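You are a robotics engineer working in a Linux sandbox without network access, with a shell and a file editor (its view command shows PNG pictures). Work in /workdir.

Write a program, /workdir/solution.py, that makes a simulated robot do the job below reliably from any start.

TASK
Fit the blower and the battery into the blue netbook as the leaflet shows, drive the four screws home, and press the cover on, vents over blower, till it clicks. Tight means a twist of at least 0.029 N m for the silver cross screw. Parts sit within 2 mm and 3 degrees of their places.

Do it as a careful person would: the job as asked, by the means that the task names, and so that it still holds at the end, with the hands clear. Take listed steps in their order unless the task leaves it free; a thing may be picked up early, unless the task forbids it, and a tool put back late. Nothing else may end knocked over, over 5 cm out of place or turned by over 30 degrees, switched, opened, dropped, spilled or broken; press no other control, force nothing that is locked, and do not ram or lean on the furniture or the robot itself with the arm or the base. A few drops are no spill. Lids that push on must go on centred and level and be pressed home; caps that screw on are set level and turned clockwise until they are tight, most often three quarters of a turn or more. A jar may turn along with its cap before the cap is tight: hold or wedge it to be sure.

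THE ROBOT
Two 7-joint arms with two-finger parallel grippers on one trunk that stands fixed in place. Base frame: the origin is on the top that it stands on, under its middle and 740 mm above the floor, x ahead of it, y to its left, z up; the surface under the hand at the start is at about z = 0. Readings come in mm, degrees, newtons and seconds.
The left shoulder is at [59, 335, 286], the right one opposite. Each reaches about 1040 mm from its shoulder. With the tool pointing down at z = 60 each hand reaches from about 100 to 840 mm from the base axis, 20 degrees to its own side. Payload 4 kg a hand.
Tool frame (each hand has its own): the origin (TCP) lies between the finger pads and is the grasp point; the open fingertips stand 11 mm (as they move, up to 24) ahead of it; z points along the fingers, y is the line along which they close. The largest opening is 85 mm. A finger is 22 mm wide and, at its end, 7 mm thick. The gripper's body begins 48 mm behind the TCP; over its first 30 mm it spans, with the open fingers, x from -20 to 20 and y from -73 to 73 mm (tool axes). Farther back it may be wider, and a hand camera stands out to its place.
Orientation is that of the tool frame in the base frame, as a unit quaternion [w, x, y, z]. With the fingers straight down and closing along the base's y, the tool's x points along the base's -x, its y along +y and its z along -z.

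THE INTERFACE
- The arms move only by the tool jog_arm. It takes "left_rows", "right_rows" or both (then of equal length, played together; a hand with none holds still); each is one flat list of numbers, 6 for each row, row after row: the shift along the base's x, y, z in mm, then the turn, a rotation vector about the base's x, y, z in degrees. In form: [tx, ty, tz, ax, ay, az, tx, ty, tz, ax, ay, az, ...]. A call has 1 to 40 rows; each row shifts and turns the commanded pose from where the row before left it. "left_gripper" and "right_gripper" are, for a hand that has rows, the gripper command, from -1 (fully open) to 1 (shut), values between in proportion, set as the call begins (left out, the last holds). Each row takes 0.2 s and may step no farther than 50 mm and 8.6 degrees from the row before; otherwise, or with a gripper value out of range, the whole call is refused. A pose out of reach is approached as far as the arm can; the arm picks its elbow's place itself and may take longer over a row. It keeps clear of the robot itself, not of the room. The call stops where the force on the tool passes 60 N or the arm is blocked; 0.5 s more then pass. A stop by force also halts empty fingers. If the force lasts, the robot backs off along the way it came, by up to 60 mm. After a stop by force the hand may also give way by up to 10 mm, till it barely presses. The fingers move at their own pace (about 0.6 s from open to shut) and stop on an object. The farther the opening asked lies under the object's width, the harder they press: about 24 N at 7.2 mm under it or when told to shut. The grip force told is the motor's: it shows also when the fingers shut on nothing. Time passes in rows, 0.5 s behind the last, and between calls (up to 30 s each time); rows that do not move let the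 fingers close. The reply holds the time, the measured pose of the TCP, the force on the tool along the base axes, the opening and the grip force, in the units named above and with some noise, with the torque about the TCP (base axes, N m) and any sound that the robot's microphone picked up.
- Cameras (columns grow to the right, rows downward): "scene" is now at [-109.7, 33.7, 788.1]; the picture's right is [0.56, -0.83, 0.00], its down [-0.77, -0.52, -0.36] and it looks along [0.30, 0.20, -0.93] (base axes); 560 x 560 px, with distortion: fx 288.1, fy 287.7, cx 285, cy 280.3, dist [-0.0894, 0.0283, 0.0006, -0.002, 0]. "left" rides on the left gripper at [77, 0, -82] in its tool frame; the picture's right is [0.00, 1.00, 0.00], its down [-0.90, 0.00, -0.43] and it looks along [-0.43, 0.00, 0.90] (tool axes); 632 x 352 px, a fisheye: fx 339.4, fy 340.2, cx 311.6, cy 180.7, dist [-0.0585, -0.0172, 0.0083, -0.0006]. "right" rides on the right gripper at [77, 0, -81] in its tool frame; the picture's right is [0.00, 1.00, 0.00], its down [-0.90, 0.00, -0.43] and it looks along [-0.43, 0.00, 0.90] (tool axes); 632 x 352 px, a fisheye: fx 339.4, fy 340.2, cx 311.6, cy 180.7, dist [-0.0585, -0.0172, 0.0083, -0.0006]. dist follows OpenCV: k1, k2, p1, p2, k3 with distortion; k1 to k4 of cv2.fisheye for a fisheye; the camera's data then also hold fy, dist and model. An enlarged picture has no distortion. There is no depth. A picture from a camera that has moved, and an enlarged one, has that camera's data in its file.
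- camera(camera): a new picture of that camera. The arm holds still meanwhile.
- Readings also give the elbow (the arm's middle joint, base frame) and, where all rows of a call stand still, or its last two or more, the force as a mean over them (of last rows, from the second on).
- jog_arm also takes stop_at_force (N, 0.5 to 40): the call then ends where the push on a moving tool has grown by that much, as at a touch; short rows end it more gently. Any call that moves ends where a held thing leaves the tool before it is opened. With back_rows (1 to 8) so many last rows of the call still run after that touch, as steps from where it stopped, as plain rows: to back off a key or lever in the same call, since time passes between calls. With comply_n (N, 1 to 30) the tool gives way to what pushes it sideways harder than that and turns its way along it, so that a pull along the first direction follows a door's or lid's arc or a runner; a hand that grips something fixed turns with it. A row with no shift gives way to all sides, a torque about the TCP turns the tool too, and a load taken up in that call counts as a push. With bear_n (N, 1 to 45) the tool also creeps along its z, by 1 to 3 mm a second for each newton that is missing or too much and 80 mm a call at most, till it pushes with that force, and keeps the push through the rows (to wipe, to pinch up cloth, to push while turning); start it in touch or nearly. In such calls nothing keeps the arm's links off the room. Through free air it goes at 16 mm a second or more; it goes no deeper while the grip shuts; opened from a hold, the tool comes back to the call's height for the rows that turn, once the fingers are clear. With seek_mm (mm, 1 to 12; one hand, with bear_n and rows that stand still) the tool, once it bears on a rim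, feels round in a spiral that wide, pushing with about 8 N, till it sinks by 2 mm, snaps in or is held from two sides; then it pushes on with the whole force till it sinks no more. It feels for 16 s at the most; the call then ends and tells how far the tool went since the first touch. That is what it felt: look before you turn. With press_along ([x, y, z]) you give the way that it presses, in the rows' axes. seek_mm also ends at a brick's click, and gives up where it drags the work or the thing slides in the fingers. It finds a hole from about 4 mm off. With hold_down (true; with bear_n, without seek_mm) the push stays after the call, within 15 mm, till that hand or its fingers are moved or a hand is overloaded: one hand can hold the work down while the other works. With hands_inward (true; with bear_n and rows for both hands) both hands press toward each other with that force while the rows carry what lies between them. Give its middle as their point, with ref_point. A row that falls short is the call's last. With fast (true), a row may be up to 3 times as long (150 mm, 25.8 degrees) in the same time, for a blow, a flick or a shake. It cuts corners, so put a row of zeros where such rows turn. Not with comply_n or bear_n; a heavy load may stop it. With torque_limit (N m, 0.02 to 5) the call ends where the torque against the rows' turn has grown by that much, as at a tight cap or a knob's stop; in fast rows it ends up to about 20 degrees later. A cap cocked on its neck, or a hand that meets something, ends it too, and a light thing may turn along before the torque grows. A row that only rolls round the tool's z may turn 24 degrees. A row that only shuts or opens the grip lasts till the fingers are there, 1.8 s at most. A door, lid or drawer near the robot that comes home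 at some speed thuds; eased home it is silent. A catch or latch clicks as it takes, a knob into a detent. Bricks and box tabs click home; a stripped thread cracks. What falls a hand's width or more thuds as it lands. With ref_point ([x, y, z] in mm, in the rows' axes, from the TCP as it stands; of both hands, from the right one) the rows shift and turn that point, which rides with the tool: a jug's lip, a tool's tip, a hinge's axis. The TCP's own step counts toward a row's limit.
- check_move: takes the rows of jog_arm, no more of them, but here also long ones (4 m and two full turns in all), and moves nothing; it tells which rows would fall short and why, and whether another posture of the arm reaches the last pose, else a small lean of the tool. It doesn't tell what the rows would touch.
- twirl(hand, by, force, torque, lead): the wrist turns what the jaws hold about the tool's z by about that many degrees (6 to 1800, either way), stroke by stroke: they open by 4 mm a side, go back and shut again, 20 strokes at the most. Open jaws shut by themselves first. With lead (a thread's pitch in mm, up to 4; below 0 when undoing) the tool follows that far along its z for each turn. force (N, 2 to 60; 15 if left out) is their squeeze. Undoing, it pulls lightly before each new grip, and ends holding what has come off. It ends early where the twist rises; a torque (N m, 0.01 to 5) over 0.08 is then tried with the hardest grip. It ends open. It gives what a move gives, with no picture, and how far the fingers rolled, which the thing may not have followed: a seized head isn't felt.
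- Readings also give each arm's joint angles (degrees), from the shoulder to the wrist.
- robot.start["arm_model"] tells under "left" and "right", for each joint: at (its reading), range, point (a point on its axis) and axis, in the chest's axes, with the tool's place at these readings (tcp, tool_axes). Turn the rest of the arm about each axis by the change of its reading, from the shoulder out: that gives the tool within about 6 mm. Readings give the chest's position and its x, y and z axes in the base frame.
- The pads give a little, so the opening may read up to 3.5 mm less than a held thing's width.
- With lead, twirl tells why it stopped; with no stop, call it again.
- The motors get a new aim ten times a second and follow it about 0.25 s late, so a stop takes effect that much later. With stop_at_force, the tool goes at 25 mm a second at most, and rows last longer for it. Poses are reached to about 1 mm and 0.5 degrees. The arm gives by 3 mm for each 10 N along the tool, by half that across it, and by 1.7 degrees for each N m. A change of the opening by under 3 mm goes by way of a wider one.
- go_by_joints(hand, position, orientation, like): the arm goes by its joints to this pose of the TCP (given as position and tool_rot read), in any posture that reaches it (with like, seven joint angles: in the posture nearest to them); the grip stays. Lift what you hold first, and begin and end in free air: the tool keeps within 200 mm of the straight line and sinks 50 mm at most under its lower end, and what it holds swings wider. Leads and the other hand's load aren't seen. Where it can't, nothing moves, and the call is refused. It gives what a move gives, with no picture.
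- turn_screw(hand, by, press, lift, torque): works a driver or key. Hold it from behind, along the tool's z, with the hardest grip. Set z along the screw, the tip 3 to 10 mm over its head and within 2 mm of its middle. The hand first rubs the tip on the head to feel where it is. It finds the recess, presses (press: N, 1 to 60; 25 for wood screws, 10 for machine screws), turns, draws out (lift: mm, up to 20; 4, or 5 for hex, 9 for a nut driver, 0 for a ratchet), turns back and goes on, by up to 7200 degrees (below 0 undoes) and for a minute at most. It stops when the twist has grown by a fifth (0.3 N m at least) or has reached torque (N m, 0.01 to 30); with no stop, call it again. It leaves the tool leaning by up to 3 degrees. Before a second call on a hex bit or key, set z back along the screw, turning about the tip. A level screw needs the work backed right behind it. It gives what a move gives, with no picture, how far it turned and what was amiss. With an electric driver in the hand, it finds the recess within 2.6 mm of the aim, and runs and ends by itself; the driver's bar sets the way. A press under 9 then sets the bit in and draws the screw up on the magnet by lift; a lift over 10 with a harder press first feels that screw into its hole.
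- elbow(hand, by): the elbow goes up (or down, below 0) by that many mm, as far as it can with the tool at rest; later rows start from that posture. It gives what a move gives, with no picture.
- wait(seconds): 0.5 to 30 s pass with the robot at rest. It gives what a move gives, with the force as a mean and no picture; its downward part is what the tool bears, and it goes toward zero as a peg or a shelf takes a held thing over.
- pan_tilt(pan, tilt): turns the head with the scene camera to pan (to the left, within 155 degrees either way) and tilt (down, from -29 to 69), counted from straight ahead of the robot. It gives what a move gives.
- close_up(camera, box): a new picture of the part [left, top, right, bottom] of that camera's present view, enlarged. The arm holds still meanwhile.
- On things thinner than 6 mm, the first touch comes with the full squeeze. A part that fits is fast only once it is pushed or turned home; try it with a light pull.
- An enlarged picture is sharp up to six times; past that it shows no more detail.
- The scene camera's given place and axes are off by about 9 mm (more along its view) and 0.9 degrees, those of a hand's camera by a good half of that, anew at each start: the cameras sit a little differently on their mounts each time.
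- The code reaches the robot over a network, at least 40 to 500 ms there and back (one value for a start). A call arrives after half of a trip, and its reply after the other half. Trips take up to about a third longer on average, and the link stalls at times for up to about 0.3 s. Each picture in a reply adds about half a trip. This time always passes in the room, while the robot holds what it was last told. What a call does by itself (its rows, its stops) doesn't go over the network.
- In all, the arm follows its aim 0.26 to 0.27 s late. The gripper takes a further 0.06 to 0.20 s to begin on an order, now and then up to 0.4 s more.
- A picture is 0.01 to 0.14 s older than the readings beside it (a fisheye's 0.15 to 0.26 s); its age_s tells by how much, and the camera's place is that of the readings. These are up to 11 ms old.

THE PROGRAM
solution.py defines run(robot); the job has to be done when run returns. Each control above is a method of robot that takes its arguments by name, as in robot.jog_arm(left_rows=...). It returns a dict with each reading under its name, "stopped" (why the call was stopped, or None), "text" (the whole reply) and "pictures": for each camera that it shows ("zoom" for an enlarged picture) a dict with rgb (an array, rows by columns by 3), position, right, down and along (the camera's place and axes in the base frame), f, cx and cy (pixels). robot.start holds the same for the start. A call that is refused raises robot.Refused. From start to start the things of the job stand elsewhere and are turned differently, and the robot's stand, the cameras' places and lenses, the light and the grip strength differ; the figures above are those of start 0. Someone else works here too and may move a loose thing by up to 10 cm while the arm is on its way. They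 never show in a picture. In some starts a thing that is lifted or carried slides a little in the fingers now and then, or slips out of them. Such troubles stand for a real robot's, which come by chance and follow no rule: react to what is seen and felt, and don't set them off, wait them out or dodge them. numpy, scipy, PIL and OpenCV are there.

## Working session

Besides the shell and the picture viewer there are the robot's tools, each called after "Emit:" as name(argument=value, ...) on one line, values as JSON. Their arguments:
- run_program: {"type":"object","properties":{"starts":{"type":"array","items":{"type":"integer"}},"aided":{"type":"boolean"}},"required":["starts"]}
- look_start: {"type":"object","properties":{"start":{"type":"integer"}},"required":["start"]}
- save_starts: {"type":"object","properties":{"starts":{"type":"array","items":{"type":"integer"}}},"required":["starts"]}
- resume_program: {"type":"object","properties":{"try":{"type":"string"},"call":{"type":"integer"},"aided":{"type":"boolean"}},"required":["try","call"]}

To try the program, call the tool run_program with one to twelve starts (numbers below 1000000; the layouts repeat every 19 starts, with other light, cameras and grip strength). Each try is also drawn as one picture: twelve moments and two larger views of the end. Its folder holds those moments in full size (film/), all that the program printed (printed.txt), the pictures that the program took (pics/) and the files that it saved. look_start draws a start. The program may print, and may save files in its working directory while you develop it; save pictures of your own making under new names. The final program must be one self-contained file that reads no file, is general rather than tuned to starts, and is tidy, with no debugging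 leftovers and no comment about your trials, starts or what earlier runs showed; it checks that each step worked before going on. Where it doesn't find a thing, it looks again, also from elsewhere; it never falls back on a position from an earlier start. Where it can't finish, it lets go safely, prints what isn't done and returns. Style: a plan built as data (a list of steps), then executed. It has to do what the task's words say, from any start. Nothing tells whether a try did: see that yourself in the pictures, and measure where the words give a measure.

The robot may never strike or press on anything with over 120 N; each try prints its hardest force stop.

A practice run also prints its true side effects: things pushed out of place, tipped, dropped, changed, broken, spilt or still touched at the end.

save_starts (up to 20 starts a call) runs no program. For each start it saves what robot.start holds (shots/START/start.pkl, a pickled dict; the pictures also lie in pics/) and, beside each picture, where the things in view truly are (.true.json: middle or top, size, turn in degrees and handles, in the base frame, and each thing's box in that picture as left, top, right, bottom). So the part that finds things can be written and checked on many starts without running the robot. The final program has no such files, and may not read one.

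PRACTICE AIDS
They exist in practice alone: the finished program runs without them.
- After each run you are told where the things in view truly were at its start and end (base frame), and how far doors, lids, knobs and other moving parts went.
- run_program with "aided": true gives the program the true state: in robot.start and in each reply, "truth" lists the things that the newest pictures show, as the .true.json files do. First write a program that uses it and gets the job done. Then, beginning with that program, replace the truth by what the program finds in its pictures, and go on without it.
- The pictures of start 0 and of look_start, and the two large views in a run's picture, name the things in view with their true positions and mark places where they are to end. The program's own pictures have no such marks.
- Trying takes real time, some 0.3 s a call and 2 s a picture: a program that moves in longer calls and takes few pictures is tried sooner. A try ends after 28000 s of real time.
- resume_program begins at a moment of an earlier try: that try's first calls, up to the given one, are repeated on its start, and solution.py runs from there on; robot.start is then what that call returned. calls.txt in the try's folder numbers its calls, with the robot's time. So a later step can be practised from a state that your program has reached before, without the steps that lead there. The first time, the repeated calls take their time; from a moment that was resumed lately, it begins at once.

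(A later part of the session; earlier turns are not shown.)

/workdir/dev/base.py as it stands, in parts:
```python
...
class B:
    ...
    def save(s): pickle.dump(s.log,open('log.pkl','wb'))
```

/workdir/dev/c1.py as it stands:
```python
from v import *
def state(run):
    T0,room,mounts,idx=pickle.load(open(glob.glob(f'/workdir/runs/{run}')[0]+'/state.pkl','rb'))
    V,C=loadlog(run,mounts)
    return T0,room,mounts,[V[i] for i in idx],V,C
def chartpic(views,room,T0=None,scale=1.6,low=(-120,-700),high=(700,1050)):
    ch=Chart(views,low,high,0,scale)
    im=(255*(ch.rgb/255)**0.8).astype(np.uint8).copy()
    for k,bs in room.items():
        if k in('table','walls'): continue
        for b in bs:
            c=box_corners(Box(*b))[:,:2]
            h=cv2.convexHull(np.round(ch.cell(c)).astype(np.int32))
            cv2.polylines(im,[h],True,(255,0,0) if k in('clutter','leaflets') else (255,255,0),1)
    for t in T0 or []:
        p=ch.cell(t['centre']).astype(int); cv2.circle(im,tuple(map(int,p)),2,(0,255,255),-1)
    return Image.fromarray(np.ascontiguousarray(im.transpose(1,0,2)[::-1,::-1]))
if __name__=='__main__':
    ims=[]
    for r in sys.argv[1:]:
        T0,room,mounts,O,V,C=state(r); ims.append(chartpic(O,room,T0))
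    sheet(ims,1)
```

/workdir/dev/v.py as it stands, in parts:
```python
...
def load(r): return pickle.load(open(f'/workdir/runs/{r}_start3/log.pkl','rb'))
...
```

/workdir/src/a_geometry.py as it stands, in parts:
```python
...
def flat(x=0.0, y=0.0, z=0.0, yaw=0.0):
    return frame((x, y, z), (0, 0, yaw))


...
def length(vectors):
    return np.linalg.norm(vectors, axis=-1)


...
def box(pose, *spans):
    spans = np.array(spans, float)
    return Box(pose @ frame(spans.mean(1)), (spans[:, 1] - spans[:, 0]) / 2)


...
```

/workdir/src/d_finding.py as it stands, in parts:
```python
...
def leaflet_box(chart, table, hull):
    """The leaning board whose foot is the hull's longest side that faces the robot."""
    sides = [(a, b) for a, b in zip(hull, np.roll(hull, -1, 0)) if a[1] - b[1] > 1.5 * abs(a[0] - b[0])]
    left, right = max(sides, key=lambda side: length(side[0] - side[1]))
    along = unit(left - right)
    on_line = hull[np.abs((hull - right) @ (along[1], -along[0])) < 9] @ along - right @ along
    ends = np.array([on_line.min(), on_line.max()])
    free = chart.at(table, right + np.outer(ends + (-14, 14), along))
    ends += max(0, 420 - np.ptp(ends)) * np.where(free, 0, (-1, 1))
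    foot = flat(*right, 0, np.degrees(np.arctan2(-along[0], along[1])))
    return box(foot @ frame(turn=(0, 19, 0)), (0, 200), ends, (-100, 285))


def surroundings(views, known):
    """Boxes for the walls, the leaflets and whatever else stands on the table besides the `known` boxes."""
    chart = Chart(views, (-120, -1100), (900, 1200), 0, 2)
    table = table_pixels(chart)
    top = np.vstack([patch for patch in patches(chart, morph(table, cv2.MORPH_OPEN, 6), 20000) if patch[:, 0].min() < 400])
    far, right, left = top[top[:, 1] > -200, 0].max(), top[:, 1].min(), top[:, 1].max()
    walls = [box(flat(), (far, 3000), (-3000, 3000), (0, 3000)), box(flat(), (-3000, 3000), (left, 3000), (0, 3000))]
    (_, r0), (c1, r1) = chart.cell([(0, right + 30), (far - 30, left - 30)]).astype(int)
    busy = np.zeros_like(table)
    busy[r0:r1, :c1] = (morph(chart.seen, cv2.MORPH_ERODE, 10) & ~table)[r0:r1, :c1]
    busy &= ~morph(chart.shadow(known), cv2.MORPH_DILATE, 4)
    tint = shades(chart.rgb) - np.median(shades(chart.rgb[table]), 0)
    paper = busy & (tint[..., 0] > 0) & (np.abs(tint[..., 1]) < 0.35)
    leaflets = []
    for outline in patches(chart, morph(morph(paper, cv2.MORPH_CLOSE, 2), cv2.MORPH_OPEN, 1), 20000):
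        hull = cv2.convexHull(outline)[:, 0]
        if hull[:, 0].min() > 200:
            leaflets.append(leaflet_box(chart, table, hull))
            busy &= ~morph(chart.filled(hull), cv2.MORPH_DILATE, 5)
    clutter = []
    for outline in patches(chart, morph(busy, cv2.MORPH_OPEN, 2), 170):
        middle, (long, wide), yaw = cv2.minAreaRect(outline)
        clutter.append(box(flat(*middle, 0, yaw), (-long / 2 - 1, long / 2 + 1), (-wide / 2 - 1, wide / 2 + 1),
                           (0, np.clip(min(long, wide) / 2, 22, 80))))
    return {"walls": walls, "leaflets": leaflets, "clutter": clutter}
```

View /tmp/a.png

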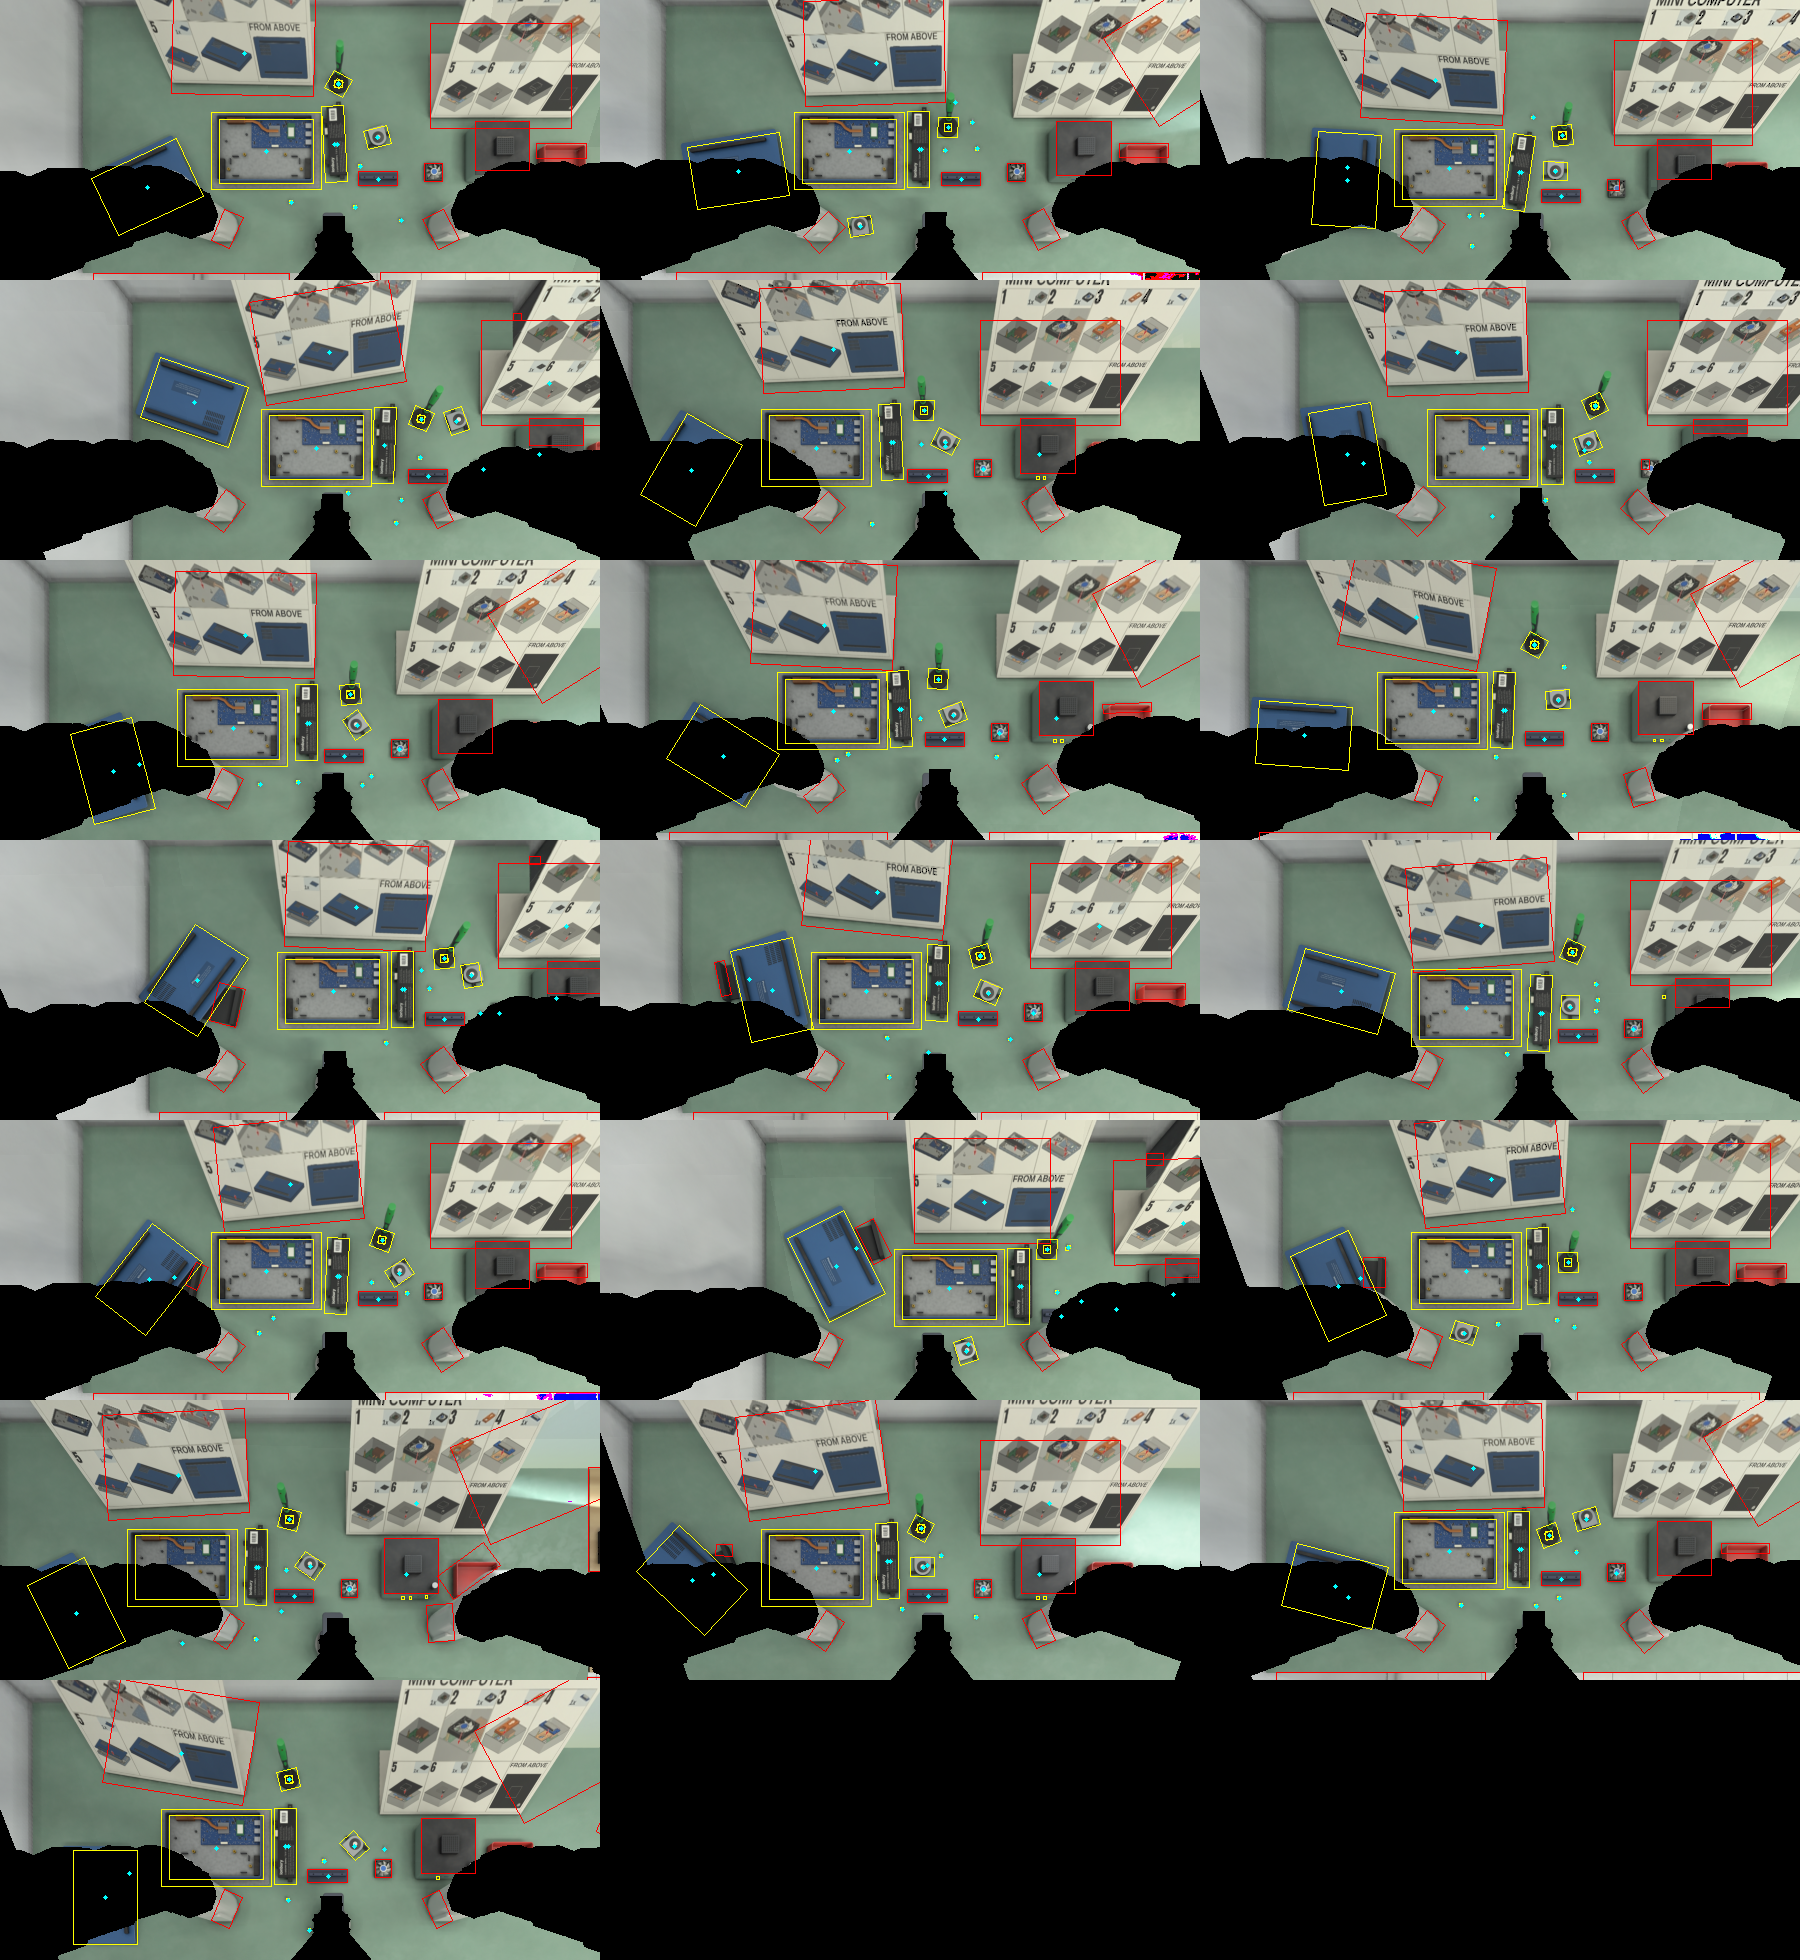

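```bash
cd /workdir; python3 - <<'EOF'
p='src/d_finding.py'; s=open(p).read()
s=s.replace('''    sides = [(a, b) for a, b in zip(hull, np.roll(hull, -1, 0)) if a[1] - b[1] > 1.5 * abs(a[0] - b[0])]
    left, right = max(sides, key=lambda side: length(side[0] - side[1]))
''','''    left, right = max(zip(hull, np.roll(hull, -1, 0)), key=lambda side: (side[0] - side[1])[1] - 2.5 * np.ptp(side, 0)[0])
''')
s=s.replace('''        clutter.append(box(flat(*middle, 0, yaw), (-long / 2 - 1, long / 2 + 1), (-wide / 2 - 1, wide / 2 + 1),
                           (0, np.clip(min(long, wide) / 2, 22, 80))))
''','''        height = np.clip(min(long, wide) / 2, 22, 80)
        spans = np.outer(np.array([long, wide]) / 2 + (height - 19) / 3, (-1, 1))
        clutter.append(box(flat(*middle, 0, yaw), *spans, (0, height)))
''')
open(p,'w').write(s)
EOF
cd dev; python3 c4.py 1 6 7 8 15 17 18 3| cut -c1-150; python3 - <<'EOF'
import pickle
for r in ('013','014','017','018'):
    L=pickle.load(open(f'../runs/{r}_start3/log.pkl','rb')); print(r,[(i,p['tag'],p['rgb'].shape[0],round(p['f'])) for i,p in enumerate(L)][:30])
EOF
```

```text
1 2 [720, 800] [(np.float64(419.0), 2), (np.float64(353.0), 0)] specks 3 found [1, 78, 1, 1]
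6 2 [670, 850] [(np.float64(382.0), -1), (np.float64(303.0), 0)] specks 4 found [1, 0, 1, 0]
7 2 [720, 850] [(np.float64(408.0), -3), (np.float64(353.0), 0)] specks 4 found [1, 0, 0, 1]
8 2 [720, 850] [(np.float64(405.0), -11), (np.float64(353.0), 0)] specks 4 found [1, 1, 0, 1]
15 2 [670, 1000] [(np.float64(378.0), 3), (np.float64(303.0), 0)] specks 4 found [0, 0, 0, 1]
17 2 [720, 800] [(np.float64(403.0), 2), (np.float64(353.0), 0)] specks 4 found [1, 0, 0, 0]
18 2 [670, 900] [(np.float64(361.0), -9), (np.float64(303.0), 0)] specks 4 found [0, 0, 0, 1]
3 2 [670, 600] [(np.float64(362.0), 10), (np.float64(303.0), 0)] specks 4 found [0, 0, 1, 0]
013 [(0, 'cover', 632, 313), (1, 'cover', 632, 313), (2, 'cover', 632, 313), (3, 'cover', 632, 602), (4, 'cover', 632, 602), (5, 'cover', 632, 602), (6, 'cover', 632, 602), (7, 'bear', 632, 762), (8, 'after', 632, 760), (9, 'after', 632, 266), (10, 'held', 632, 1967), (11, 'hover', 632, 1967), (12, '', 560, 865), (13, '', 560, 865), (14, 'hover', 632, 2001), (15, '', 560, 865), (16, 'turn', 632, 2001), (17, '', 560, 865), (18, 'hover', 632, 2001), (19, '', 560, 865), (20, 'hover', 632, 2001), (21, '', 560, 865), (22, 'hover', 632, 2001), (23, '', 560, 865)]
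014 [(0, 'turn', 632, 2006), (1, 'turn', 632, 2006), (2, 'turn', 632, 2006), (3, 'turn', 632, 2006), (4, 'turn', 632, 2006), (5, 'turn', 632, 2006), (6, 'turn', 632, 2006), (7, 'turn', 632, 2006), (8, 'turn', 632, 2006)]
017 [(0, 'turn', 632, 2006), (1, 'turn', 632, 2006), (2, 'turn', 632, 2006)]
018 [(0, 'turn', 632, 2006), (1, 'turn', 632, 2006), (2, 'turn', 632, 2006)]
```

```bash
cd /workdir/dev; python3 - <<'EOF'
import pickle,numpy as np
from PIL import Image
ims=[]
for r,i in (('014',0),('017',0),('017',2),('018',0),('013',10),('013',11)):
    L=pickle.load(open(f'../runs/{r}_start3/log.pkl','rb')); ims.append(Image.fromarray((255*(L[i]['rgb']/255.)**0.7).astype(np.uint8)))
W=Image.new('RGB',(632*3,632*2))
for k,I in enumerate(ims): W.paste(I,(k%3*632,k//3*632))
W.save('/tmp/a.png')
EOF
echo ok
```

```text
ok
```

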